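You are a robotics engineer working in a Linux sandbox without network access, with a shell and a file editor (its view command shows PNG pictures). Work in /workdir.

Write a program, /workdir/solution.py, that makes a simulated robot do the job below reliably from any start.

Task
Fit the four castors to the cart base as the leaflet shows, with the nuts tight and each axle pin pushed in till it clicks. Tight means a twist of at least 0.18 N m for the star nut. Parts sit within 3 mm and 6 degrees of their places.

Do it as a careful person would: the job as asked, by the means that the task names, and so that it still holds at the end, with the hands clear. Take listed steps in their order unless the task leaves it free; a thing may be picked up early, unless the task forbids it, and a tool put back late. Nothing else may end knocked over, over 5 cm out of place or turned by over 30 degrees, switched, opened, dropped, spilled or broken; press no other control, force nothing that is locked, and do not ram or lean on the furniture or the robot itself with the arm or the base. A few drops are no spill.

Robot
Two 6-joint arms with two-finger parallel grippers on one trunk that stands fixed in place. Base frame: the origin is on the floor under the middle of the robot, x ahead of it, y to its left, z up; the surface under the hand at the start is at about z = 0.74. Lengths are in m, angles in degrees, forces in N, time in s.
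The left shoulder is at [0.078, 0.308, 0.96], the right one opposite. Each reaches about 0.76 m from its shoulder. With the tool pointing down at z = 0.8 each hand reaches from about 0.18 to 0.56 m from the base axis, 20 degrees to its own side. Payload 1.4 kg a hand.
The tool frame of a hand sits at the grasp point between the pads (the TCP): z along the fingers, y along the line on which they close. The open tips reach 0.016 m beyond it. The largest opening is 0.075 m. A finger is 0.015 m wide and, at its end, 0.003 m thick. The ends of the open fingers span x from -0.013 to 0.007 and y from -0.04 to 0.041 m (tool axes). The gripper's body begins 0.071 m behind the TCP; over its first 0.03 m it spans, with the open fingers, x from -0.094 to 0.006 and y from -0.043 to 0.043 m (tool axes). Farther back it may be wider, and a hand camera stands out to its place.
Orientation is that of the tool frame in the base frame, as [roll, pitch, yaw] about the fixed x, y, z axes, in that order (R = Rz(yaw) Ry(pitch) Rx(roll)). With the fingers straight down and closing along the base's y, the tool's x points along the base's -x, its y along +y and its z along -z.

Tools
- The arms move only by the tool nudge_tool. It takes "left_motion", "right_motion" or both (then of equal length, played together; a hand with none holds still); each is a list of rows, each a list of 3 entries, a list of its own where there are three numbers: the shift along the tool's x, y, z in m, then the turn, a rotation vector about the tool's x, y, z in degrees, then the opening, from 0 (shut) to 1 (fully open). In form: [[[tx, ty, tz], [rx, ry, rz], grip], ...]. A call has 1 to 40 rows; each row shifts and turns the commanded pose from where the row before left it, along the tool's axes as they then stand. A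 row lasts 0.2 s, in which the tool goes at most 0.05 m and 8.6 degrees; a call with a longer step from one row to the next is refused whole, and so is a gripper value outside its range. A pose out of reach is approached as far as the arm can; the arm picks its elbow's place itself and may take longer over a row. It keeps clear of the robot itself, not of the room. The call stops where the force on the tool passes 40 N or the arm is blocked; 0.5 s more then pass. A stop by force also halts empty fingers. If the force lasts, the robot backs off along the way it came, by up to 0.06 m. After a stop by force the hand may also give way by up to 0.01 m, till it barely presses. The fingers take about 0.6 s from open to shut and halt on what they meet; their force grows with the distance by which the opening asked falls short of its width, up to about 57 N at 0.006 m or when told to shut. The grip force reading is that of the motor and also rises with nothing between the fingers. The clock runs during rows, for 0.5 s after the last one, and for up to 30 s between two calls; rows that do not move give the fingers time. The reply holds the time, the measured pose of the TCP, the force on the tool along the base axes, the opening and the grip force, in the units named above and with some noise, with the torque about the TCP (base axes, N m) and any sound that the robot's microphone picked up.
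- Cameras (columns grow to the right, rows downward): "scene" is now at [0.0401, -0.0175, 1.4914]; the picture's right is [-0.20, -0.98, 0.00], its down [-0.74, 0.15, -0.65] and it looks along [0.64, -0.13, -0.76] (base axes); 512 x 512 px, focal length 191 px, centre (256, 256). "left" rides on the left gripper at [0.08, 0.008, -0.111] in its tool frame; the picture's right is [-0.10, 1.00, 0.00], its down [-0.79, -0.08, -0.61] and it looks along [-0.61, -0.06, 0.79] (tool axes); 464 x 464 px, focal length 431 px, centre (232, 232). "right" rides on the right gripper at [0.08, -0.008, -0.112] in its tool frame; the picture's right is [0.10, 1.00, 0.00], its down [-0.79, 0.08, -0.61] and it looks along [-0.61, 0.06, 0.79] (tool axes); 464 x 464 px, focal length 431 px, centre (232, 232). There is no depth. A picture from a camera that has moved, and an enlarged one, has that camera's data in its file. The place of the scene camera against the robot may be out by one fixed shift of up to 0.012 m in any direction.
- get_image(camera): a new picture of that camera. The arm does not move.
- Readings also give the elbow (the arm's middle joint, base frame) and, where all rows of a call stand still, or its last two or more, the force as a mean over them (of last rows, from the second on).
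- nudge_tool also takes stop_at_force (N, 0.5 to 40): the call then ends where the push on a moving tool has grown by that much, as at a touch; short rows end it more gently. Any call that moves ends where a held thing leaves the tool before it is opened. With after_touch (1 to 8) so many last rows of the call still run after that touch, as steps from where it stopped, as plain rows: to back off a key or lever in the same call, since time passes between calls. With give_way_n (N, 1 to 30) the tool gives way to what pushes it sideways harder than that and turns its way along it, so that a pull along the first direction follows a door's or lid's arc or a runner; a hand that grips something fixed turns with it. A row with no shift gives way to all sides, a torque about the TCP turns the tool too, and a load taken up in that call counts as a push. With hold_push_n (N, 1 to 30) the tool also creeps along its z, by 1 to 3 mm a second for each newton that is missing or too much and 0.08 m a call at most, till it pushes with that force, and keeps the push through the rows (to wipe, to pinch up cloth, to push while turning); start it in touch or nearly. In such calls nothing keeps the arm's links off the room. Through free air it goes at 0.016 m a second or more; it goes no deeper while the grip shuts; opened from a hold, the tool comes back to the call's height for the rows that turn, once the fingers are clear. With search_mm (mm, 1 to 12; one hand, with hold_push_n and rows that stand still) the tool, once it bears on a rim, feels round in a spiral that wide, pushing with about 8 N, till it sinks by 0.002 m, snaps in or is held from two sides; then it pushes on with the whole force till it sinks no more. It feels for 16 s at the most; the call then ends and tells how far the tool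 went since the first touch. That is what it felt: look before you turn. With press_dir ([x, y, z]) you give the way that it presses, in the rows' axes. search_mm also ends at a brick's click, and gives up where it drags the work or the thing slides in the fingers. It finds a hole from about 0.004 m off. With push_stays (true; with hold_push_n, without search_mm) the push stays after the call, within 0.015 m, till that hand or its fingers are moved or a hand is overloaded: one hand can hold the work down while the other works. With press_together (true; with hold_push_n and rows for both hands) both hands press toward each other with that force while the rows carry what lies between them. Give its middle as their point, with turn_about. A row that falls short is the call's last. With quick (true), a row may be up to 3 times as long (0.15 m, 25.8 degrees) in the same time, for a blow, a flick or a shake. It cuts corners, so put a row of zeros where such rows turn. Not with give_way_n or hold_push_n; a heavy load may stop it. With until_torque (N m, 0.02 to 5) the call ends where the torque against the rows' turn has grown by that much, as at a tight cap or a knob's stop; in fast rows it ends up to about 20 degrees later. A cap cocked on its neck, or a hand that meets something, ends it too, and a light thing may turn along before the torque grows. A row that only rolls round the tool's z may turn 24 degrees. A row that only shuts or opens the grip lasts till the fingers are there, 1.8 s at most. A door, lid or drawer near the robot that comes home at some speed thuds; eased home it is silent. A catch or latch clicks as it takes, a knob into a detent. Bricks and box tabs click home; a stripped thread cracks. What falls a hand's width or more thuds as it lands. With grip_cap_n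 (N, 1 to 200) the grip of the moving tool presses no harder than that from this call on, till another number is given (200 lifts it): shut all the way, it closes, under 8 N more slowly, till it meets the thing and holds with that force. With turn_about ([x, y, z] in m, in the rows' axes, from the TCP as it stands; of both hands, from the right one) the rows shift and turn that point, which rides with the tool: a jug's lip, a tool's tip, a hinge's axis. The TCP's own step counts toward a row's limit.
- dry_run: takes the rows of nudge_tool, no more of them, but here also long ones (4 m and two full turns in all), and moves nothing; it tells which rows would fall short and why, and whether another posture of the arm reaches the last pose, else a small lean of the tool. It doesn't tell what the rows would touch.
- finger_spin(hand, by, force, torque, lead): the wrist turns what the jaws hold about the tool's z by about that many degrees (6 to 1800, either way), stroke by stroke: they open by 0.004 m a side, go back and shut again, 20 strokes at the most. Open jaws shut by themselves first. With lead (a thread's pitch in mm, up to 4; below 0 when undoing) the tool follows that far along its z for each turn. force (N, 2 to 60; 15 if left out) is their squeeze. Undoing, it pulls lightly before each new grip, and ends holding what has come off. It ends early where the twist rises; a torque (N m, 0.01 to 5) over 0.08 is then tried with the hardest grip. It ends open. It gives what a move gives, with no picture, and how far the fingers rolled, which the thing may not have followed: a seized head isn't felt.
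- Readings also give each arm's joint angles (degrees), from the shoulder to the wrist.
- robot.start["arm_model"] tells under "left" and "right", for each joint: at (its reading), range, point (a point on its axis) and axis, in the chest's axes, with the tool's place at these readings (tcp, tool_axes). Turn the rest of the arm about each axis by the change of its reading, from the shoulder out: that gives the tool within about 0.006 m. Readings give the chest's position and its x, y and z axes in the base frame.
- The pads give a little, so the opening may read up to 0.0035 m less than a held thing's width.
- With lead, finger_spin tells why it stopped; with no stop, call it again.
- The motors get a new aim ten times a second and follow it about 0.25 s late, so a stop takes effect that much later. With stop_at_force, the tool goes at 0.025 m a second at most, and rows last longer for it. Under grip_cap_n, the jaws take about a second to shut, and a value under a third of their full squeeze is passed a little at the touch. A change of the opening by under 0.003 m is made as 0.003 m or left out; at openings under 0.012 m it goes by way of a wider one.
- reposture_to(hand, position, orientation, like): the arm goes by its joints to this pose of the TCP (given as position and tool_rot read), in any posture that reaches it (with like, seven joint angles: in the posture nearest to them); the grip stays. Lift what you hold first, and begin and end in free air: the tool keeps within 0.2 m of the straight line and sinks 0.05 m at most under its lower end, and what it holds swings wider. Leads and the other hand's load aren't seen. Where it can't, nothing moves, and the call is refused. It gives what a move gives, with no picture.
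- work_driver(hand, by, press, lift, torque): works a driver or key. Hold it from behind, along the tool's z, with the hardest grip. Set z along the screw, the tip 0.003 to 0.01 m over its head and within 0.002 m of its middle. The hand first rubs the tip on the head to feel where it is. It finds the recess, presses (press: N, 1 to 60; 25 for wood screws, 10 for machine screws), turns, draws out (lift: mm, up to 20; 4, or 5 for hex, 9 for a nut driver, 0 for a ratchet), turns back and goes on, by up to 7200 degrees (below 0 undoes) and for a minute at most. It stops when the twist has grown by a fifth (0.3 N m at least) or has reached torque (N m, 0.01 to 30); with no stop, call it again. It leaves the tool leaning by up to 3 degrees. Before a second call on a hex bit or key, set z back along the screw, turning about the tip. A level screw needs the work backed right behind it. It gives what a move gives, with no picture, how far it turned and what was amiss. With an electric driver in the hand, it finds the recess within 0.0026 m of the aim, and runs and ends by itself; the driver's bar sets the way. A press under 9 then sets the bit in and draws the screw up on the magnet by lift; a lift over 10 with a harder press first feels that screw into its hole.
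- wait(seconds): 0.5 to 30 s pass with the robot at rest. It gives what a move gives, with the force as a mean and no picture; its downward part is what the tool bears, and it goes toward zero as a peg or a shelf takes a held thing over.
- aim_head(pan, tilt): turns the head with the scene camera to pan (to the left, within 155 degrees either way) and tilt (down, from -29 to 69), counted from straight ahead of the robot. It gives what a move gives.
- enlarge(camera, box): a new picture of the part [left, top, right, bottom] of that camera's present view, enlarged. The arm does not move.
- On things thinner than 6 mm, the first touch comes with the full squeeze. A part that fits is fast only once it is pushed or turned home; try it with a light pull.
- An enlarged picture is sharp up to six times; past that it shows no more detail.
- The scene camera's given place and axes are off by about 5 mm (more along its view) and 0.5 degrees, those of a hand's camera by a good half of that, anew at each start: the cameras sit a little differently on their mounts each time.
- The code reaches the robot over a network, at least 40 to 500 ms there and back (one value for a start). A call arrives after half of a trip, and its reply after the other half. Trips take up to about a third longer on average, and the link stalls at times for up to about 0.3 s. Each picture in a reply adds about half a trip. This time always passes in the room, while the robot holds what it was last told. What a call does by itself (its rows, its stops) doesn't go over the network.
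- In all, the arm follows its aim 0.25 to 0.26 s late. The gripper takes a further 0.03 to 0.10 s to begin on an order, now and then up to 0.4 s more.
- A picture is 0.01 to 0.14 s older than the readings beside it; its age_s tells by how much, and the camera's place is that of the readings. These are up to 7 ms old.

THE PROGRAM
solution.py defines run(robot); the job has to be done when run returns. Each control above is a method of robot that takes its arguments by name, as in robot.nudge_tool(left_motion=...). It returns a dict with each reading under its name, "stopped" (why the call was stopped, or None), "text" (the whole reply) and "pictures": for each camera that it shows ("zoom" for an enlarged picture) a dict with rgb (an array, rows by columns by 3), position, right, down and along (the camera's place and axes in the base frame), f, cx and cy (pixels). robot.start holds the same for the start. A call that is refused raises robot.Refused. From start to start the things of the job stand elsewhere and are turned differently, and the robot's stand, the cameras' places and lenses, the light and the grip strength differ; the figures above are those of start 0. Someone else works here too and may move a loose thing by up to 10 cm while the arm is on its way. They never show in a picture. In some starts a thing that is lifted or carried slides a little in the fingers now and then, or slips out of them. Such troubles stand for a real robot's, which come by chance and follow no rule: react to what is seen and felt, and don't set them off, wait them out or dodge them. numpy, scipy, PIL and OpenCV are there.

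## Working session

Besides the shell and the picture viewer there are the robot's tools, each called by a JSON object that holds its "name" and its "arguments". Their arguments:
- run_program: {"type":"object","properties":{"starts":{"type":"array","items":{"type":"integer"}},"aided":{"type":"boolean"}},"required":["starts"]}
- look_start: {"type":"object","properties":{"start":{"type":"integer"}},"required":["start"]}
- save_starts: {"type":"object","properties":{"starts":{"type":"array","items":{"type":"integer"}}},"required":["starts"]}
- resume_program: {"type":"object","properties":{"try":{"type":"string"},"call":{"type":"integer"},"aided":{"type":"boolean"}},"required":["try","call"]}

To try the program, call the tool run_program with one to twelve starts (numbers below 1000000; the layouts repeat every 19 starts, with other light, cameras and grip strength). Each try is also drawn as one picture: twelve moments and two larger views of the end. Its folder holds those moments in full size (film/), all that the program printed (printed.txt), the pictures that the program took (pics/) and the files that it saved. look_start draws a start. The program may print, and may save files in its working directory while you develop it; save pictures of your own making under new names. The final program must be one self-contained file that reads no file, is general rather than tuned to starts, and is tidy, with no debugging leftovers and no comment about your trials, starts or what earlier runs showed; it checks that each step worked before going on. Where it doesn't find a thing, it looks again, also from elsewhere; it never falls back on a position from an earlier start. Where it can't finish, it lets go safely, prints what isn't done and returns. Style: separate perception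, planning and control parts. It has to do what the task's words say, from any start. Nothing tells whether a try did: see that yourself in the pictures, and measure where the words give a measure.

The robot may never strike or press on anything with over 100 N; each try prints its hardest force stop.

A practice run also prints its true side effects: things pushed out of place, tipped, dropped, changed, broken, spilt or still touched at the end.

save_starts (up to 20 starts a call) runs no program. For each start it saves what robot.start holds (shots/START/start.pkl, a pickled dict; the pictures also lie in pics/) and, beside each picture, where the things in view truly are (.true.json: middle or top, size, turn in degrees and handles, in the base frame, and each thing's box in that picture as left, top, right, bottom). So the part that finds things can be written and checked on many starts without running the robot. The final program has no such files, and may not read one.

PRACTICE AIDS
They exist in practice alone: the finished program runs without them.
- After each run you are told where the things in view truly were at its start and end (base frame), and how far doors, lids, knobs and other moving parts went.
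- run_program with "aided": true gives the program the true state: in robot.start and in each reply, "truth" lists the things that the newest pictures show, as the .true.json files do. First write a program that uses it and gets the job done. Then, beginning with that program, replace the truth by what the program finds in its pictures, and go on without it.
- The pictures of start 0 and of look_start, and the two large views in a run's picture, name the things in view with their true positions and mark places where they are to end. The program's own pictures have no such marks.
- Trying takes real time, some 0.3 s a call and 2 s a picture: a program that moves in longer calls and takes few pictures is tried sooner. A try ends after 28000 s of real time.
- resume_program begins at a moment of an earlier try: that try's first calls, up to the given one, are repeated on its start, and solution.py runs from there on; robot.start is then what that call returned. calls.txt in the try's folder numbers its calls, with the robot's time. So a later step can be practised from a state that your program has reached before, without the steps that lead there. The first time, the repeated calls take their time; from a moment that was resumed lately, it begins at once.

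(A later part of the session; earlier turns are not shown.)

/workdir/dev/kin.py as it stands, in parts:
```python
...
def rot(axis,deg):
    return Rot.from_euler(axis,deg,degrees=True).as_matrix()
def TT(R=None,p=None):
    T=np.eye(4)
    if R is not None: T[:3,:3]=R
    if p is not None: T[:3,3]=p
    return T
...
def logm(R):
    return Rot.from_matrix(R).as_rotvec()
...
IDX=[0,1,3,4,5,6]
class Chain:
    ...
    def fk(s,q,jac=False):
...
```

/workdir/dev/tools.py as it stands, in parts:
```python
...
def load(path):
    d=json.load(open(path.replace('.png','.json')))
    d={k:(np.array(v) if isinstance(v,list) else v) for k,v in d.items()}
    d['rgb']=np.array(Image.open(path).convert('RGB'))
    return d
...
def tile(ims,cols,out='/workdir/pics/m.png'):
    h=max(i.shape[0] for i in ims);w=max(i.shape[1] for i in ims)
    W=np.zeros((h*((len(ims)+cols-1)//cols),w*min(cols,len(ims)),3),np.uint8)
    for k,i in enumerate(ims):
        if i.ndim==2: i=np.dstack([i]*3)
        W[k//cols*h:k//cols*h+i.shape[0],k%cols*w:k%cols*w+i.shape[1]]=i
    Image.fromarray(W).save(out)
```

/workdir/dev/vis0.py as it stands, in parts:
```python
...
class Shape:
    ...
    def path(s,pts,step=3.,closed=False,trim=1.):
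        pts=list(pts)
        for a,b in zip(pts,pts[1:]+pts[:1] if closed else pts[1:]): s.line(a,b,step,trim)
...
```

View /workdir/pics/fr0.png

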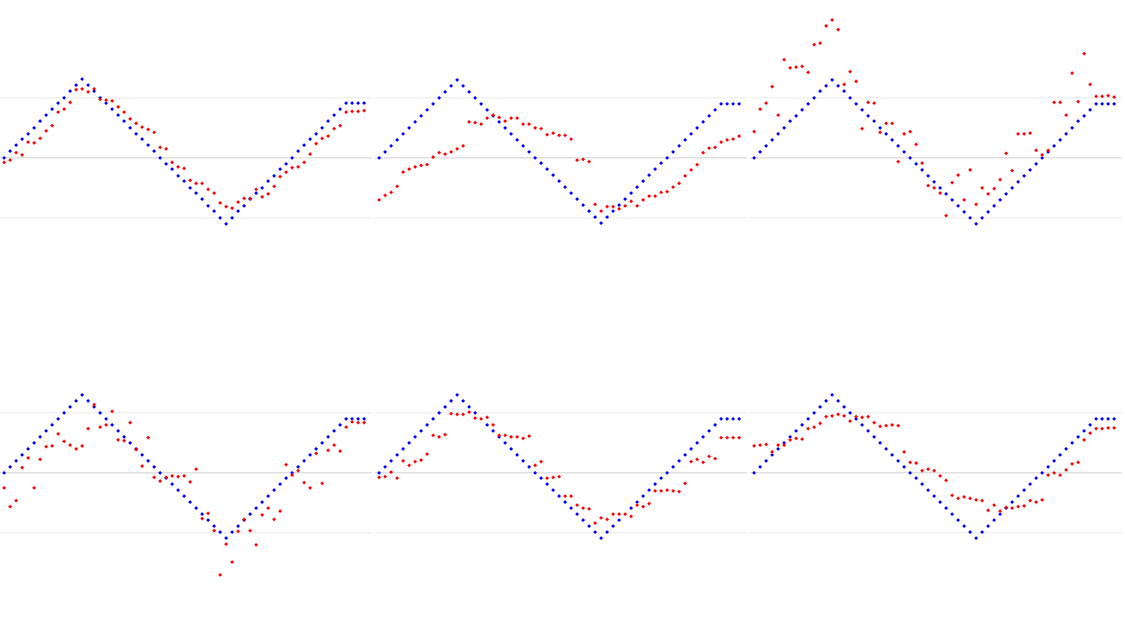

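```bash
cd /workdir; cat > /tmp/b.py <<'E'
import sys; sys.path.insert(0,'/workdir/dev');sys.path.insert(0,'/tmp')
from tools import *
from fr import qmeas
np.set_printoptions(precision=2)
for st in (0,):
    start,log,_=pickle.load(open(f'runs/007_start{st}/log.pkl','rb'))
    C=Chain(start['arm_model']['left'],np.array([0,0,.96]))
    for i,(t,q,r) in enumerate(log):
        if t in('gap','side','jump','pre') or 30<i<55: continue
        T=C.fk(q);M=TT(Rot.from_euler('xyz',r['left_tool_rot'],degrees=True).as_matrix(),r['left_position'])
        az=np.arctan2(T[1,3]-.3,T[0,3]-.06);R=rot('z',np.degrees(az))
        print(t,np.degrees(q)[1:4],np.array(r['left_joint angles'])[[1,3,4]],'e',R.T@(M[:3,3]-T[:3,3])*1000,np.degrees(R.T@logm(M[:3,:3]@T[:3,:3].T)),r['left_ft_force'])
E
python3 /tmp/b.py
```

```text
ramp [58.12 48.   74.17] [57.4 48.4 73.9] e [0.2  0.25 3.68] [-0.12 -0.52  0.5 ] [-3.0, 1.5, -0.3]
ramp [58.22 48.1  74.27] [57.5 48.8 73.6] e [0.85 0.5  2.55] [-0.2  -0.67  0.5 ] [0.0, -0.6, 0.6]
ramp [58.32 48.2  74.37] [57.5 48.9 73.7] e [1.02 0.17 2.92] [-0.24 -0.69  0.4 ] [-1.4, 0.1, 0.5]
ramp [58.42 48.3  74.47] [57.6 49.2 74.3] e [-1.38  1.06  2.27] [-0.39 -0.09  0.31] [-2.6, 1.9, -1.1]
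ramp [58.52 48.4  74.57] [57.9 48.7 74.4] e [0.46 0.57 3.63] [-0.24 -0.46  0.21] [2.4, -1.0, 0.6]
ramp [58.62 48.5  74.67] [57.9 49.6 73.9] e [-0.59  1.04  0.37] [-0.38 -0.3   0.22] [2.6, -2.1, 0.8]
ramp [58.72 48.6  74.77] [58.  49.5 74.4] e [-1.05  1.25  1.9 ] [-0.47 -0.24  0.23] [-2.3, 3.2, -0.9]
ramp [58.82 48.7  74.87] [58.  49.5 74.6] e [-0.9   0.76  2.83] [-0.52 -0.25  0.14] [-1.4, 1.0, 0.0]
ramp [58.92 48.8  74.97] [58.  49.5 74.6] e [0.17 0.87 3.85] [-0.56 -0.5   0.05] [-0.9, 1.1, -0.5]
ramp [59.02 48.9  75.07] [58.1 49.4 74.8] e [0.63 0.42 4.57] [-0.34 -0.6  -0.05] [-2.0, 2.0, 0.0]
ramp [59.12 49.   75.17] [58.2 49.9 74.7] e [0.09 0.57 3.17] [-0.48 -0.44 -0.02] [-2.0, 2.3, 0.3]
ramp [59.22 49.1  75.27] [58.2 49.9 74.6] e [1.32 0.18 4.37] [-0.56 -0.81 -0.12] [1.2, -1.2, -0.3]
ramp [59.32 49.2  75.37] [58.2 50.2 74.6] e [1.28 0.02 3.96] [-0.34 -0.91 -0.22] [1.5, -0.9, 0.4]
ramp [59.42 49.3  75.47] [58.3 50.3 74.6] e [1.6  0.28 4.35] [-0.48 -0.97 -0.2 ] [0.3, 0.2, 0.5]
ramp [59.32 49.2  75.37] [58.3 50.1 74.9] e [-0.11  0.29  3.76] [-0.31 -0.55 -0.1 ] [1.1, -1.0, -0.4]
ramp [59.22 49.1  75.27] [58.7 49.2 75.3] e [ 0.44 -0.52  3.37] [-0.13 -0.35 -0.21] [-2.0, 1.2, -0.1]
ramp [59.12 49.   75.17] [58.7 49.4 74.9] e [-0.07  0.03  1.37] [-0.13 -0.25 -0.12] [-0.7, -0.2, -0.3]
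ramp [59.02 48.9  75.07] [58.7 49.3 75. ] e [-0.51 -0.42  1.17] [-0.04 -0.09 -0.03] [-1.6, 1.5, -0.4]
ramp [58.92 48.8  74.97] [58.8 48.5 75.2] e [ 0.75 -0.86  2.55] [ 0.11 -0.25 -0.05] [0.3, 0.0, 0.3]
ramp [58.82 48.7  74.87] [58.8 48.9 74.7] e [-0.46 -0.93 -0.87] [0.1  0.08 0.04] [2.3, -0.9, 0.6]
ramp [58.72 48.6  74.77] [58.8 48.9 74.7] e [-1.48 -1.13 -1.7 ] [0.05 0.27 0.04] [2.0, -0.6, -0.2]
ramp [58.62 48.5  74.67] [58.7 48.4 75. ] e [-1.44 -0.77 -0.33] [0.19 0.34 0.13] [-1.0, 0.4, -1.4]
ramp [58.52 48.4  74.57] [58.8 48.6 74.6] e [-1.39 -0.86 -2.57] [0.23 0.36 0.22] [-2.8, 1.7, -0.4]
ramp [58.42 48.3  74.47] [58.8 48.6 74.3] e [-1.33 -0.95 -3.73] [0.36 0.42 0.32] [1.5, -1.0, -0.1]
ramp [58.32 48.2  74.37] [58.7 47.9 74.7] e [-1.5  -1.28 -1.28] [0.4  0.44 0.31] [-1.7, 1.1, -0.5]
ramp [58.22 48.1  74.27] [58.7 48.4 74.1] e [-1.49 -1.06 -4.45] [ 0.54  0.51 -0.09] [0.4, 0.7, -1.1]
ramp [58.12 48.   74.17] [58.6 48.4 74. ] e [-2.46 -0.92 -5.62] [0.21 0.79 0.01] [-0.6, 0.2, 0.0]
ramp [58.02 47.9  74.07] [58.6 48.2 74.1] e [-2.84 -1.04 -5.7 ] [0.34 0.86 0.  ] [0.4, -1.0, -0.8]
ramp [57.92 47.8  73.97] [58.5 47.9 74.1] e [-2.29 -0.56 -4.89] [0.16 0.87 0.1 ] [-0.5, 0.1, -0.5]
ramp [57.82 47.7  73.87] [58.5 47.5 74.1] e [-1.87 -0.49 -4.68] [0.29 0.72 0.2 ] [0.7, 0.1, -0.6]
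ramp [57.72 47.6  73.77] [58.5 47.5 74.1] e [-2.6  -0.8  -5.28] [0.41 1.01 0.2 ] [-1.0, 0.1, 0.0]
ramp [58.82 48.7  74.87] [58.3 49.7 74.6] e [-2.6   0.76 -0.17] [-0.44  0.24  0.06] [-3.5, 3.8, -0.1]
ramp [58.92 48.8  74.97] [58.3 49.2 74.5] e [1.11 0.58 2.65] [-0.6  -0.63  0.15] [1.7, 0.1, -0.2]
ramp [59.02 48.9  75.07] [58.4 49.  74.9] e [1.3  0.22 4.27] [-0.42 -0.64 -0.04] [1.3, -0.2, 0.6]
wait [59.02 48.9  75.07] [58.4 49.  75. ] e [0.99 0.16 3.97] [-0.38 -0.51 -0.04] [-0.6, 1.4, 0.2]
wait [59.02 48.9  75.07] [58.4 49.  75. ] e [0.9  0.12 3.77] [-0.38 -0.51 -0.04] [0.3, 0.2, 0.6]
wait [59.02 48.9  75.07] [58.5 49.  75. ] e [ 0.86 -0.02  3.57] [-0.38 -0.51 -0.04] [-0.4, -0.4, -0.3]
dither1 [57.01 46.46 74.75] [56.7 48.5 73.6] e [-3.28 -0.57 -6.2 ] [-0.05  0.48 -0.14] [-0.2, 0.7, -0.6]
dither2 [59.66 48.14 74.39] [59.7 48.6 74.5] e [-2.67 -0.13 -1.56] [ 0.14  0.51 -0.14] [-0.6, 0.2, -0.2]
dither1 [56.38 49.83 74.36] [56.3 50.1 74.5] e [-1.66 -0.49 -0.5 ] [0.09 0.33 0.17] [-2.9, 1.5, -0.1]
dither2 [58.38 47.18 72.82] [57.7 48.3 72.3] e [-1.5  -0.06  0.19] [-0.07  0.01  0.03] [-1.8, 0.6, -0.3]
dither1 [58.43 49.75 72.36] [58.2 50.9 71.7] e [-2.38  0.06 -3.51] [0.06 0.31 0.04] [-0.1, -0.3, -0.1]
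dither2 [57.57 46.15 74.98] [57.6 46.8 74.7] e [-1.66  0.19 -2.75] [ 0.23  0.38 -0.06] [-0.8, 0.4, -0.3]
dither1 [57.91 49.55 75.14] [57.7 50.  74.7] e [-0.04 -0.73 -0.49] [-0.1  -0.15 -0.15] [1.5, -2.1, 0.1]
dither2 [56.3  49.37 74.61] [56.  49.7 74.5] e [-0.51 -0.2   0.87] [ 0.13 -0.11  0.24] [-1.9, 1.1, -0.6]
dither1 [57.29 48.74 73.91] [57.3 50.  73.3] e [-2.94 -0.21 -5.13] [0.13 0.59 0.14] [-1.4, 0.8, 0.0]
dither2 [58.34 46.69 75.31] [57.7 48.1 74.6] e [-2.07 -0.03 -1.13] [0.04 0.02 0.12] [-1.3, 1.2, 0.2]
dither1 [59.87 49.1  74.  ] [59.9 49.5 73.6] e [-0.33  0.49 -2.27] [ 0.05 -0.02  0.09] [-0.1, 0.2, 0.4]
dither2 [59.68 46.16 75.41] [59.5 47.2 74.9] e [-2.07  0.92 -2.9 ] [0.   0.32 0.02] [-1.1, 0.6, -0.8]
```

```bash
cd /workdir; cat dev/exp3.py; cat dev/errmodel.py | head -40; python3 - <<'E'
import sys;sys.path.insert(0,'/workdir/dev')
from tools import *
ims=[];L=[]
for k in range(19):
    st=pickle.load(open(f'shots/{k}/start.pkl','rb'))
    ims.append(cv2.resize(st['pictures']['scene']['rgb'],(280,280),interpolation=cv2.INTER_AREA))
    print(k,st['chest position'],st['left_position'],st['right_position'],st['head pan, tilt'],st['pictures']['scene']['f'],st['pictures']['left']['f'],st['pictures']['right']['f'])
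    for h in('left','right'):
        m=st['arm_model'][h];P=np.array(m['point'])[IDX];A=np.array(m['axis'])[IDX];q=np.array(m['at'])[IDX];t=np.array(m['tcp']);X=np.array(m['tool_axes'])
        n=A[1];r=np.cross(n,[0,0,1]);d=np.cross(A[4],n);d*=-np.sign(d[2]);w=d@(P[4]-P[3]);W=P[3]+w*d
        f=P[3]-P[2]
        L.append([r@(P[1]-P[0]),np.linalg.norm(P[2]-P[1]),np.linalg.norm(f),np.degrees(np.arctan2(f@r,f[2]))-q[1]-q[2],np.degrees(np.arctan2((P[2]-P[1])@r,(P[2]-P[1])[2]))-q[1],w,*(X@(t-W)),n@(P[3]-P[0]),*(X@(P[5]-W))])
np.set_printoptions(precision=5);print(np.mean(L,0),np.std(L,0))
tile(ims,5)
E
```

```text
def run(robot):
    L,R=Arm(robot,'left'),Arm(robot,'right')
    rng=np.random.default_rng(1)
    yc=[t for t in robot.start['truth'] if t['name']=='cart base'][0]['centre'][1] if isinstance(robot.start['truth'],list) else None
    print(type(robot.start['truth']))
    for A,B,sg in((L,R,1),(R,L,-1)):
        B.go([0.25,-sg*0.45,0.93],tool(0))
        C=Chain(robot.start['arm_model'][A.h],np.array([0,0,.96]))
        def q_of(A): return np.radians(np.array(A.r[A.h+'_joint angles'])[IDX])
        n=0
        while n<22:
            p=np.array([rng.uniform(.38,.62),yc+(rng.uniform(-.05,.36) if sg>0 else rng.uniform(-.16,.03)),rng.uniform(.86,.93)])
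            yaw=rng.uniform(-130,130);Rm=tool(yaw,rng.uniform(0,30),rng.uniform(-60,60))
            T=TT(Rm,p);q=q_of(A);good=True
            rv=logm(A.cmd[:3,:3].T@Rm)
            for t in np.linspace(0,1,12):
                q,e=C.ik(TT(A.cmd[:3,:3]@expm(rv*t),A.cmd[:3,3]*(1-t)+p*t),q)
                m=np.degrees(np.minimum(q-C.lim[:,0],C.lim[:,1]-q))
                if t>.1 and (e>1e-3 or m.min()<3 or m[2]<25): good=False;break
            if not good: continue
            A.go(p,Rm);A.shot('c');n+=1
    pickle.dump((robot.start,L.log,R.log),open('log.pkl','wb'))
import sys; sys.path.insert(0,'/workdir/dev')
from tools import *
views=pickle.load(open('/tmp/views.pkl','rb'))
out=pickle.load(open('/tmp/fit3.pkl','rb'))
def readT(r,h): return TT(Rot.from_euler('xyz',r[h+'_tool_rot'],degrees=True).as_matrix(),r[h+'_position'])
def grav(C,q):
    # torque per joint of point masses
    R=np.eye(3);t=np.zeros(3);P=[];A=[]
    for i in range(6):
        P.append(R@C.P[i]+t);A.append(R@C.A[i]);Ri=expm(C.A[i]*(q[i]-C.q0[i]));t=t+R@(C.P[i]-Ri@C.P[i]);R=R@Ri
    T=TT(R,t)@C.T0
    ms=[(1,1.2,(P[1]+P[2])/2),(2,.9,(P[2]+P[3])/2),(3,.45,(P[3]+P[4])/2),(4,.4,P[5]),(5,.6,T[:3,3]+T[:3,:3]@[-.04,0,-.1]),(5,.1,T[:3,3]+T[:3,:3]@[.07,0,-.11])]
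    return np.array([sum(A[j]@np.cross(x-P[j],[0,0,-9.8*m]) for k,m,x in ms if k>=j) for j in range(6)])
if __name__=='__main__':
 for (st,h),(start,_) in out.items():
    C=Chain(start['arm_model'][h],np.array([0,0,.96]))
    V=[v for v in views if v['st']==st and v['h']==h]
    rows=[]
    for v in V:
        r=v['r'];Tr=camT(r['pictures'][h])@inv(inv(C.T0)@camT(start['pictures'][h]));q,_=C.ik(Tr)
        Tc=camT(r['pictures'][h]);E=inv(Tc)@v['T'];y=np.r_[E[:3,3],logm(E[:3,:3])]
        _,J=C.fk(q,True);J=np.r_[J[:3]+np.cross(J[3:].T,Tc[:3,3]-Tr[:3,3]).T,J[3:]];J=np.r_[Tc[:3,:3].T@J[:3],Tc[:3,:3].T@J[3:]]
        rows.append((y,J,grav(C,q),v['cov']+np.diag([.0003**2]*3+[.0005**2]*3),q,Tc,Tr))
    print(st,h)
    for name,fn,pr in (('offs+cam',lambda J,g,q:np.c_[J,np.eye(6)],[.03]*6+[.002]*3+[.005]*3),
                    ('+flex',lambda J,g,q:np.c_[J,np.eye(6),(J*g)[:,1:]],[.03]*6+[.002]*3+[.005]*3+[.02]*5),
                    ('+sign',lambda J,g,q:np.c_[J,np.eye(6),(J*g)[:,1:],(J*np.tanh(g/.03))[:,3:]],[.03]*6+[.002]*3+[.005]*3+[.02]*5+[.01]*3),
                    ('+gain',lambda J,g,q:np.c_[J,np.eye(6),(J*g)[:,1:],(J*np.tanh(g/.03))[:,3:],J*(q-C.q0)],[.03]*6+[.002]*3+[.005]*3+[.02]*5+[.01]*3+[.02]*6)):
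        w=np.ones(len(rows))
        for it in range(6):
            H=np.diag(1/np.array(pr)**2);b=0
            for wi,(y,J,g,cov,q,_,_) in zip(w,rows):
                A=fn(J,g,q);Wi=np.linalg.inv(cov)*wi;H=H+A.T@Wi@A;b=b+A.T@Wi@y
            x=np.linalg.solve(H,b)
            e=np.array([y-fn(J,g,q)@x for y,J,g,cov,q,_,_ in rows]);chi=np.array([ei@np.linalg.inv(r[3])@ei for ei,r in zip(e,rows)])
            w=1/(1+chi/np.median(chi)/2)
        # error at a point 0.2 m ahead of the camera
        ep=e[:,:3]+np.cross(e[:,3:],[0,0,.22])
        print('  ',name,'chi',np.median(chi).round(0),'pt',(np.median(np.abs(ep),0)*1e3).round(1),'rot',np.degrees(np.median(np.abs(e[:,3:]),0)).round(2),'offs',np.degrees(x[:6]).round(1),'cam',(x[6:9]*1e3).round(1),np.degrees(x[9:12]).round(1),np.degrees(x[12:]).round(2))
0 [-0.0001, -0.0, 0.9598] [0.2898, 0.421, 0.9996] [0.3525, -0.2461, 0.9734] [-11.5, 49.2] 191.1 430.9 430.9
1 [-0.0002, 0.0002, 0.9601] [0.2924, 0.4182, 0.9725] [0.226, -0.5044, 0.9728] [-3.8, 57.0] 245.3 430.9 430.9
2 [0.0001, 0.0002, 0.9598] [0.3366, 0.2041, 0.9736] [0.2743, -0.4445, 0.9722] [6.5, 51.4] 201.0 430.9 430.9
3 [0.0001, 0.0, 0.9601] [0.29, 0.4218, 0.9707] [0.2286, -0.5012, 0.9718] [1.0, 58.4] 207.8 430.9 430.9
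4 [-0.0002, 0.0002, 0.96] [0.3128, 0.1188, 0.9739] [0.3235, -0.2233, 0.9734] [-6.3, 58.3] 234.0 430.9 430.9
5 [-0.0, 0.0, 0.96] [0.2673, 0.0587, 0.974] [0.2441, -0.4833, 0.9697] [-8.6, 59.7] 209.9 430.9 430.9
6 [-0.0001, 0.0, 0.9601] [0.2903, 0.4213, 1.0115] [0.3392, -0.2834, 0.9737] [-10.5, 48.6] 195.9 430.9 430.9
7 [0.0, 0.0001, 0.9599] [0.2638, 0.4599, 1.0148] [0.2948, -0.1559, 1.0063] [-1.5, 51.6] 218.5 430.9 430.9
8 [0.0, 0.0001, 0.9599] [0.3148, 0.1151, 0.9736] [0.2457, -0.4826, 0.971] [-5.1, 66.3] 233.3 430.9 430.9
9 [0.0, -0.0, 0.96] [0.2789, 0.4396, 1.0165] [0.2442, -0.4831, 0.9723] [-4.8, 57.1] 258.7 430.9 430.9
10 [0.0001, -0.0001, 0.9601] [0.3307, 0.2141, 0.973] [0.2728, -0.4464, 0.9914] [3.5, 65.1] 196.7 430.9 430.9
11 [-0.0001, 0.0001, 0.9601] [0.3141, 0.1103, 0.9743] [0.2469, -0.4866, 0.972] [-4.5, 48.3] 219.3 430.9 430.9
12 [0.0001, -0.0, 0.9601] [0.2807, 0.4377, 1.0055] [0.2428, -0.4883, 0.9732] [-4.0, 52.3] 246.0 430.9 430.9
13 [-0.0001, -0.0, 0.9601] [0.3175, 0.1003, 0.9742] [0.3229, -0.2253, 0.9734] [-5.0, 56.9] 231.7 430.9 430.9
14 [0.0001, -0.0001, 0.96] [0.2778, 0.4396, 0.9711] [0.2442, -0.4837, 1.0055] [-4.0, 63.1] 254.2 430.9 430.9
15 [0.0001, -0.0002, 0.9599] [0.2811, 0.4425, 0.9719] [0.2438, -0.4837, 0.9967] [-3.5, 63.2] 194.0 430.9 430.9
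16 [-0.0, 0.0, 0.96] [0.2672, 0.4606, 0.9715] [0.261, -0.4676, 0.9713] [-1.1, 62.9] 262.1 430.9 430.9
17 [0.0, -0.0001, 0.96] [0.2787, 0.4395, 1.0067] [0.2457, -0.4865, 0.9723] [-1.8, 54.3] 256.2 430.9 430.9
18 [0.0001, 0.0, 0.9599] [0.3058, 0.1303, 0.9737] [0.2609, -0.4678, 0.9718] [6.1, 50.0] 210.4 430.9 430.9
[  0.02001   0.26401   0.25225 -13.75798  -0.00094   0.074     0.04401   0.00001   0.1663   -0.        0.00002   0.00001   0.0353 ] [0.00002 0.00003 0.00004 0.01025 0.00813 0.00004 0.00005 0.00005 0.00004 0.00005 0.00004 0.00005 0.00004]
```

View /workdir/pics/m.png

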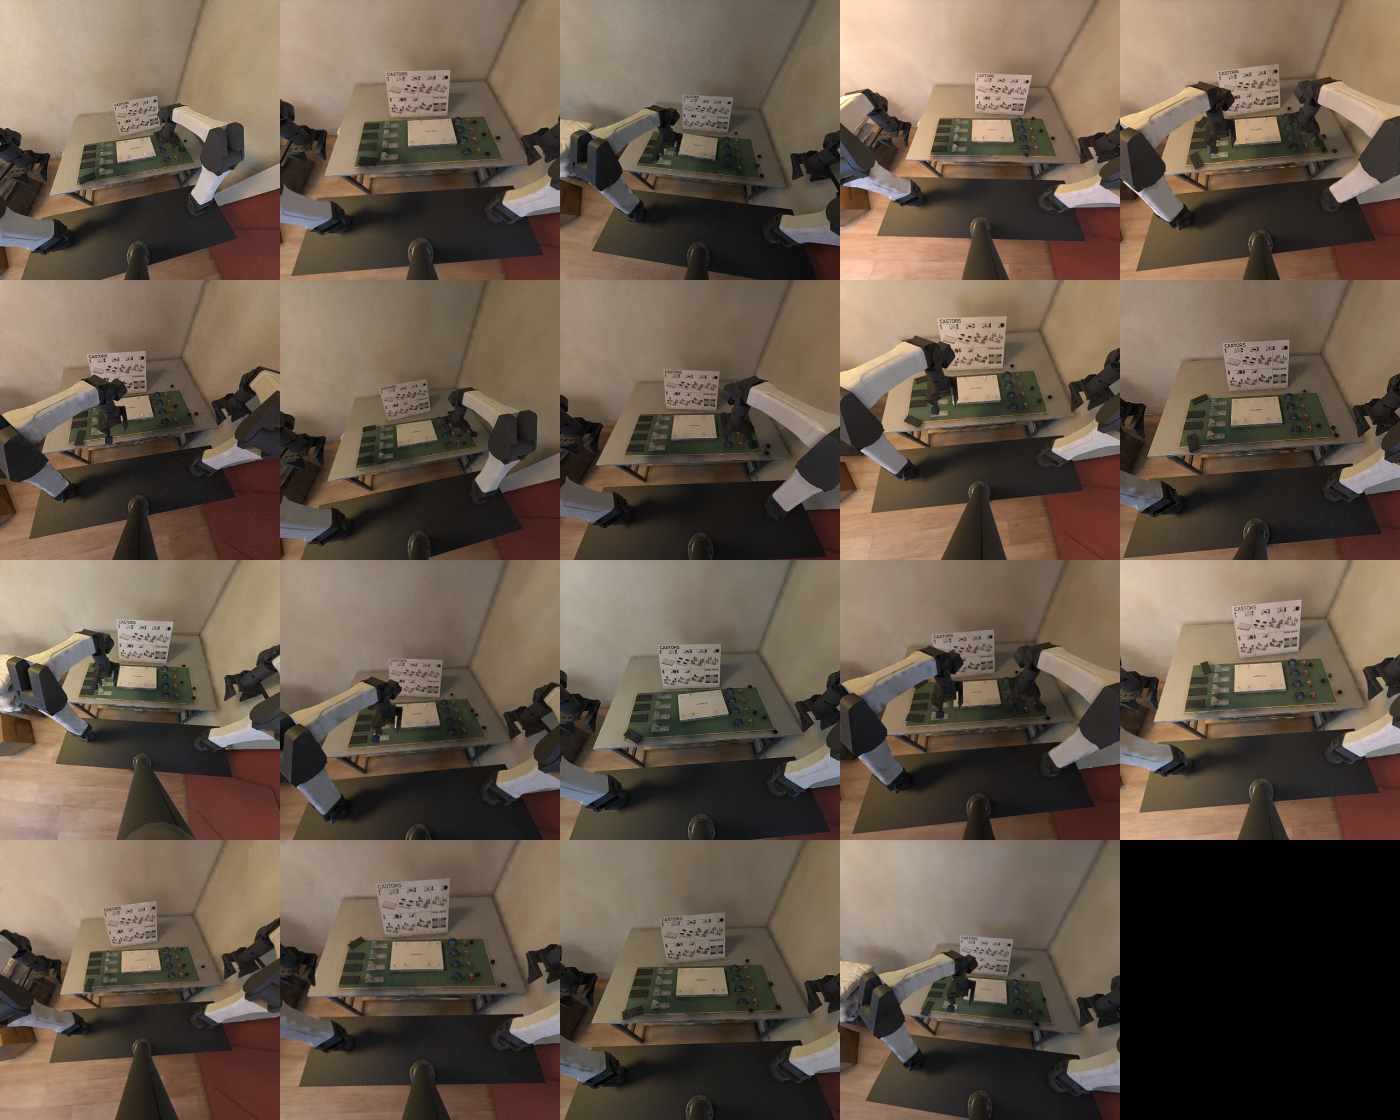

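```bash
cd /workdir; df -h . | tail -1; du -sh runs/*; ls runs/007_start0 runs/007_start0/pics | head -40; head -8 runs/007_start0/calls.txt; cat runs/007_start0/pics/*left.json | head -30; python3 - <<'E'
import json
d=json.load(open('/workdir/shots/12/pics/000_scene.true.json'))
seen=set()
for t in (d if isinstance(d,list) else d['things']):
    if t['name'] not in seen or 'nut' in t['name']: print(t)
    seen.add(t['name'])
E
```

```text
/dev/vda        252G  1.9G   80G   3% /
5.0M	runs/002_start0
5.7M	runs/003_start0
25M	runs/004_start0
22M	runs/005_start0
44M	runs/006_start0
45M	runs/006_start11
45M	runs/006_start15
44M	runs/006_start19
13M	runs/007_start0
14M	runs/007_start15
runs/007_start0:
calls.txt
film
film.png
log.pkl
pics
printed.txt
solution.py

runs/007_start0/pics:
000_left.json
000_left.png
000_right.json
000_right.png
000_scene.json
000_scene.png
145_left.json
145_left.png
148_left.json
148_left.png
152_left.json
152_left.png
155_left.json
155_left.png
158_left.json
158_left.png
161_left.json
161_left.png
165_zoom.json
165_zoom.png
167_zoom.json
167_zoom.png
1 2.2 s nudge_tool
2 5.0 s nudge_tool
3 8.7 s nudge_tool
4 9.6 s nudge_tool
5 10.5 s nudge_tool
6 11.4 s nudge_tool
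7 12.3 s nudge_tool
8 13.4 s nudge_tool
{"position": [0.2092, 0.4272, 1.1102], "right": [0.0956, 0.9954, 0.0119], "down": [0.7895, -0.0831, 0.6082], "along": [0.6063, -0.0487, -0.7937], "f": 430.9, "cx": 232.0, "cy": 232.0, "age_s": 0.02}{"position": [0.3882, 0.0785, 0.9184], "right": [0.584, 0.8116, 0.0119], "down": [0.551, -0.4072, 0.7284], "along": [0.5961, -0.4189, -0.685], "f": 430.9, "cx": 232.0, "cy": 232.0, "age_s": 0.045}{"position": [0.3873, 0.0778, 0.9186], "right": [0.5802, 0.8144, 0.014], "down": [0.5528, -0.4063, 0.7275], "along": [0.5981, -0.4144, -0.6859], "f": 430.9, "cx": 232.0, "cy": 232.0, "age_s": 0.039}{"position": [0.3875, 0.078, 0.9187], "right": [0.5802, 0.8144, 0.013], "down": [0.5529, -0.4055, 0.728], "along": [0.5981, -0.4152, -0.6855], "f": 430.9, "cx": 232.0, "cy": 232.0, "age_s": 0.033}{"position": [0.3871, 0.0779, 0.9184], "right": [0.5804, 0.8142, 0.015], "down": [0.5501, -0.4055, 0.73], "along": [0.6005, -0.4155, -0.6832], "f": 430.9, "cx": 232.0, "cy": 232.0, "age_s": 0.024}{"position": [0.3874, 0.078, 0.9182], "right": [0.58, 0.8145, 0.0153], "down": [0.5485, -0.4043, 0.7319], "along": [0.6023, -0.4161, -0.6813], "f": 430.9, "cx": 232.0, "cy": 232.0, "age_s": 0.048}{"position": [0.388, 0.0776, 0.9204], "right": [0.5803, 0.8143, 0.0155], "down": [0.5454, -0.4027, 0.7351], "along": [0.6049, -0.4182, -0.6778], "f": 430.9, "cx": 232.0, "cy": 232.0, "age_s": 0.049}{'name': 'cart base', 'centre': [0.542, -0.05, 0.773], 'size': [0.304, 0.204, 0.049], 'yaw': 95.0, 'tilt': 0, 'foot_top_z': [0.749, 0.798], 'box': [216, 237, 309, 297]}
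{'name': 'bumper pad', 'centre': [0.359, 0.359, 0.753], 'size': [0.104, 0.05, 0.008], 'yaw': 57.0, 'tilt': 0, 'foot_top_z': [0.749, 0.757], 'box': [116, 307, 152, 337]}
{'name': 'castor fork', 'centre': [0.392, 0.21, 0.771], 'size': [0.104, 0.044, 0.036], 'yaw': -90.0, 'tilt': 90, 'foot_top_z': [0.749, 0.793], 'box': [166, 299, 200, 315]}
{'name': 'castor wheel', 'centre': [0.392, -0.251, 0.776], 'size': [0.054, 0.054, 0.02], 'yaw': -90.0, 'tilt': 90, 'foot_top_z': [0.747, 0.804], 'box': [316, 290, 334, 302]}
{'name': 'star nut', 'centre': [0.421, -0.429, 0.757], 'size': [0.028, 0.025, 0.016], 'yaw': 166.0, 'tilt': 0, 'foot_top_z': [0.749, 0.765], 'box': [369, 283, 379, 292]}
{'name': 'axle pin', 'centre': [0.397, -0.335, 0.763], 'size': [0.014, 0.014, 0.042], 'yaw': -90.0, 'tilt': 90, 'foot_top_z': [0.756, 0.771], 'box': [347, 290, 353, 302]}
{'name': 'star nut', 'centre': [0.328, -0.46, 0.751], 'size': [0.028, 0.025, 0.016], 'yaw': -59.0, 'tilt': 53, 'foot_top_z': [0.731, 0.771], 'box': [388, 310, 399, 319]}
```

```bash
mkdir -p /workdir/src; cd /workdir/src; cat > p1_geom.py <<'E'
"""Fits four castors to a cart base: pads, forks, star nuts, wheels and axle pins."""
import cv2
import numpy as np
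from scipy.spatial import ConvexHull
from scipy.spatial.transform import Rotation

MM = 1e-3
DEG = np.pi / 180
HANDS = ("left", "right")


# ---------------------------------------------------------------- geometry

def turn(axis, angle):
    """Rotation matrix about a coordinate axis; the angle may be an array."""
    c, s = np.cos(angle), np.sin(angle)
    i = "xyz".index(axis)
    j, k = (i + 1) % 3, (i + 2) % 3
    R = np.zeros(np.shape(angle) + (3, 3))
    R[..., i, i] = 1
    R[..., j, j] = R[..., k, k] = c
    R[..., k, j], R[..., j, k] = s, -s
    return R


def pose(R=np.eye(3), p=(0, 0, 0)):
    T = np.zeros(np.broadcast_shapes(np.shape(R)[:-2], np.shape(p)[:-1]) + (4, 4))
    T[..., :3, :3], T[..., :3, 3], T[..., 3, 3] = R, p, 1
    return T


def shift(x=0., y=0., z=0.):
    return pose(p=(x, y, z))


def inv(T):
    R = np.swapaxes(T[..., :3, :3], -1, -2)
    return pose(R, -(R @ T[..., :3, 3:])[..., 0])


def apply(T, P):
    return np.asarray(P) @ np.swapaxes(T[..., :3, :3], -1, -2) + T[..., None, :3, 3] \
        if np.ndim(P) > 1 else T[..., :3, :3] @ np.asarray(P) + T[..., :3, 3]


def exp_rot(v):
    return Rotation.from_rotvec(v).as_matrix()


def log_rot(R):
    return Rotation.from_matrix(R).as_rotvec()


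def moved(T, d):
    """T shifted by d[:3] and turned about its own origin by d[3:], both in the outer axes."""
    return pose(exp_rot(d[3:]) @ T[:3, :3], T[:3, 3] + d[:3])


def difference(A, B):
    """The d for which moved(B, d) is A."""
    return np.r_[A[:3, 3] - B[:3, 3], log_rot(A[:3, :3] @ B[:3, :3].T)]


def wrap(angle, period=2 * np.pi):
    return (angle + period / 2) % period - period / 2


def heading(v):
    return np.arctan2(v[..., 1], v[..., 0])


def hanging(yaw=0., tilt=0., lean=0.):
    """Tool axes with the fingers down, tilted away from the camera's side and leant sideways."""
    return turn("z", yaw) @ turn("y", np.pi - tilt) @ turn("x", lean)


# ---------------------------------------------------------------- kinematics

class Chain:
    """One arm. Joints: azimuth, shoulder, elbow (0 is straight), wrist pitch, lean and roll."""
    HUB, UPPER, FORE, WRIST = .02, .264, .25225, .074
    TCP = np.array([.044, 0, .1663])
    LOW = np.array([-100, -80, 0, -74.2, -88, -118]) * DEG
    HIGH = np.array([100, 110, 161, 101.8, 88, 118]) * DEG

    def __init__(self, start, hand):
        points = np.array(start["arm_model"][hand]["point"]) + np.round(start["chest position"], 3)
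        self.root = np.array([points[0, 0], points[0, 1], points[1, 2]])

    def forward(self, q):
        q = np.moveaxis(q, -1, 0)
        a = np.cumsum(q[1:4], 0)
        links = np.array([self.UPPER, self.FORE, self.WRIST])
        r, z = self.HUB + np.tensordot(links, np.sin(a), 1), np.tensordot(links, np.cos(a), 1)
        R = turn("z", q[0]) @ turn("y", a[2]) @ turn("x", q[4]) @ turn("z", q[5])
        return pose(R, self.root + np.stack([r * np.cos(q[0]), r * np.sin(q[0]), z], -1) + R @ self.TCP)

    def inverse(self, T):
        """Joint angles for a pose; the elbow is negative by the amount that the arm falls short."""
        R = T[..., :3, :3]
        W = T[..., :3, 3] - R @ self.TCP - self.root
        azimuth = heading(W)
        M = turn("z", -azimuth) @ R
        pitch = np.arctan2(M[..., 0, 2], M[..., 2, 2]) % (2 * np.pi)
        r = np.hypot(W[..., 0], W[..., 1]) - self.HUB - self.WRIST * np.sin(pitch)
        z = W[..., 2] - self.WRIST * np.cos(pitch)
        c = (r * r + z * z - self.UPPER ** 2 - self.FORE ** 2) / (2 * self.UPPER * self.FORE)
        elbow = np.arccos(np.clip(c, -1, 1))
        shoulder = np.arctan2(r, z) - np.arctan2(self.FORE * np.sin(elbow), self.UPPER + self.FORE * np.cos(elbow))
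        return np.stack([azimuth, shoulder, elbow - np.maximum(c - 1, 0), pitch - shoulder - elbow,
                         np.arcsin(np.clip(-M[..., 1, 2], -1, 1)), np.arctan2(M[..., 1, 0], M[..., 1, 1])], -1)

    def jacobian(self, q):
        T = self.forward(np.r_[q[None], q + 1e-6 * np.eye(6)])
        return np.array([difference(t, T[0]) for t in T[1:]]).T / 1e-6

    def slack(self, q):
        """Distance to the nearest joint limit; the elbow counts as straight well before it is."""
        room = np.minimum(q - self.LOW, self.HIGH - q)
        room[..., 2] -= 14 * DEG
        return room.min(-1)

    def between(self, A, B, s):
        """Poses on the way from A to B: the wrist swings round the root, the height changes evenly."""
        ends = []
        for T in (A, B):
            q = self.inverse(T)
            W = T[:3, 3] - T[:3, :3] @ self.TCP - self.root
            ends.append([q[0], q[1:4].sum(), q[4], q[5], np.hypot(*W[:2]), T[2, 3]])
        azimuth, pitch, lean, roll, r, z = (np.outer(1 - s, ends[0]) + np.outer(s, ends[1])).T
        R = turn("z", azimuth) @ turn("y", pitch) @ turn("x", lean) @ turn("z", roll)
        p = self.root + np.stack([r * np.cos(azimuth), r * np.sin(azimuth), z], -1) + R @ self.TCP
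        p[:, 2] = z
        return pose(R, p)
E
cat > /workdir/dev/rec.py <<'E'


# ---- development only
import pickle, time, sys
np.set_printoptions(precision=2, suppress=True, linewidth=200)
class Rec:
    def __init__(s, robot):
        s._r = robot; s.start = robot.start; s.Refused = robot.Refused
        s.f = open('calls.pkl', 'wb'); s.n = 0; s.t0 = time.time()
        s._put('start', {}, robot.start)
    def _put(s, name, kw, r):
        r = dict(r)
        if r.get('pictures'):
            r['pictures'] = {k: dict(v, rgb=cv2.imencode('.png', np.ascontiguousarray(v['rgb']))[1].tobytes()) for k, v in r['pictures'].items()}
        pickle.dump((name, kw, r, time.time() - s.t0), s.f); s.f.flush()
    def __getattr__(s, name):
        fn = getattr(s._r, name)
        def call(**kw):
            r = fn(**kw); s.n += 1; s._put(name, kw, r); return r
        return call
E
cat > /workdir/dev/exp5.py <<'E'
class A0:
    def __init__(s,robot,h):
        s.robot,s.h=robot,h;s.chain=Chain(robot.start,h);s.r=robot.start;s.cmd=s.read();s.g=1.
    def read(s): return pose(Rotation.from_euler('xyz',s.r[s.h+'_tool_rot'],degrees=True).as_matrix(),s.r[s.h+'_position'])
    def send(s,Ts,**kw):
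        rows=[]
        for T in Ts:
            D=inv(s.cmd)@T;rows.append([D[:3,3].tolist(),(log_rot(D[:3,:3])/DEG).tolist(),s.g]);s.cmd=T
        s.r=s.robot.nudge_tool(**{s.h+'_motion':rows},**kw)
        if s.r['stopped'] or 'reach' in s.r['text']: print(s.r['text'][:300]);s.cmd=s.read()
    def go(s,T):
        P=s.chain.between(s.cmd,T,np.linspace(0,1,21));d=np.array([difference(a,b) for a,b in zip(P[1:],P)])
        n=int(np.ceil(max(np.linalg.norm(d[:,:3],axis=1).max()/.04,np.linalg.norm(d[:,3:],axis=1).max()/(8*DEG))*20))+1
        s.send(s.chain.between(s.cmd,T,np.arange(1,n+1)/n))
def run(robot):
    robot=Rec(robot);rng=np.random.default_rng(0)
    arms={h:A0(robot,h) for h in HANDS}
    def park(h):
        sg=1 if h=='left' else -1
        arms[h].go(pose(hanging(sg*60*DEG),(.18,sg*.51,.95)))
    for h in HANDS: park(h)
    robot.aim_head(pan=0,tilt=56)
    p=robot.get_image(camera='scene')['pictures']['scene']
    for y in(.42,.14,-.14,-.42):
        Y=np.array([p['right'],p['down'],p['along']])@(np.array([.51,y,.76])-p['position']);u,v=256+p['f']*Y[:2]/Y[2];w=p['f']*.235
        robot.enlarge(camera='scene',box=[int(u-w),int(v-w),int(u-w)+int(2*w),int(v-w)+int(2*w)])
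    yc=[t for t in robot.start['truth'] if t['name']=='cart base'][0]['centre'][1]
    L,R=arms['left'],arms['right']
    for A,ps in((L,[(.42,.28,.92,0,10),(.5,.26,.90,-80,5),(.50,.06,.90,-30,25),(.392,.24,.83,-90,0),(.474,.378,.82,-90,0)]),
                (R,[(.42,-.26,.92,0,10),(.50,-.26,.90,80,5),(.50,-.06,.90,30,25),(.474,-.221,.84,0,10),(.45,-.305,.82,0,10),(.45,-.29,.84,90,0)])):
        for i,(x,y,z,yaw,tilt) in enumerate(ps):
            T=pose(hanging(yaw*DEG,tilt*DEG),(x,y+yc,z))
            while A.chain.slack(A.chain.inverse(T))<4*DEG and T[0,3]>.3: T[0,3]-=.01
            A.go(T);robot.get_image(camera=A.h)
            if i==2:
                for g in(.5,.15,1.): A.g=g;A.send([A.cmd]*4);robot.get_image(camera=A.h)
        A.go(shift(z=.08)@A.cmd);park(A.h)
    print('time',R.r['time'],time.time()-robot.t0)
    for x in(.35,.50):
        T=pose(hanging(-90*DEG),(x,.1,.86));L.go(T)
        for i in range(6): L.send([T])
        for i in range(6):
            L.send([shift(z=.01)@T,shift(z=.02)@T]);L.send([shift(z=.01)@T,T])
        for i in range(10): L.send([shift(z=-.002*(i+1))@T])
        for i in range(3):
            L.send([shift(z=.01)@T,shift(z=.02)@T]);L.send([shift(z=.02-.002*(k+1))@T for k in range(10)])
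        L.go(shift(z=.03)@T)
    print('time',L.r['time'],time.time()-robot.t0)
E
cd /workdir; cat src/p1_geom.py dev/rec.py dev/exp5.py > solution.py; python3 - <<'E'
import pickle
exec(open('/workdir/src/p1_geom.py').read())
st=pickle.load(open('/workdir/shots/5/start.pkl','rb'))
for h in HANDS:
    C=Chain(st,h);T=pose(Rotation.from_euler('xyz',st[h+'_tool_rot'],degrees=True).as_matrix(),st[h+'_position'])
    q=C.inverse(T);print(q/DEG,st[h+'_joint angles'],np.abs(C.forward(q)-T).max(),C.root,C.slack(q)/DEG)
    sg=1 if h=='left' else -1
    P=pose(hanging(sg*60*DEG),(.18,sg*.51,.95));print(C.inverse(P)/DEG)
print(hanging(0,.3).round(2))
E
```

```text
[-44.02199056  16.57956215  73.06194674  90.13913345  -0.34911696
 -43.82167133] [44.0, 16.6, 0.0, 86.8, 76.4, 90.3, 43.8] 1.3704315460216776e-16 [0.06 0.3  0.96] 11.660866548978307
[6.02158516e+01 3.43441201e+00 9.41344678e+01 8.24311202e+01
 2.64341331e-17 2.15851588e-01]
[-38.50595997   4.2552257   88.78063362  86.67068395   0.53280885
 -38.30784806] [-38.5, 4.2, 0.0, 102.5, 72.9, 90.5, -38.3] 2.220446049250313e-16 [ 0.06 -0.3   0.96] 15.129316050918002
[-6.02158516e+01  3.43441201e+00  9.41344678e+01  8.24311202e+01
 -2.64341331e-17 -2.15851588e-01]
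[[-0.96  0.    0.3 ]
 [ 0.    1.    0.  ]
 [-0.3   0.   -0.96]]
```

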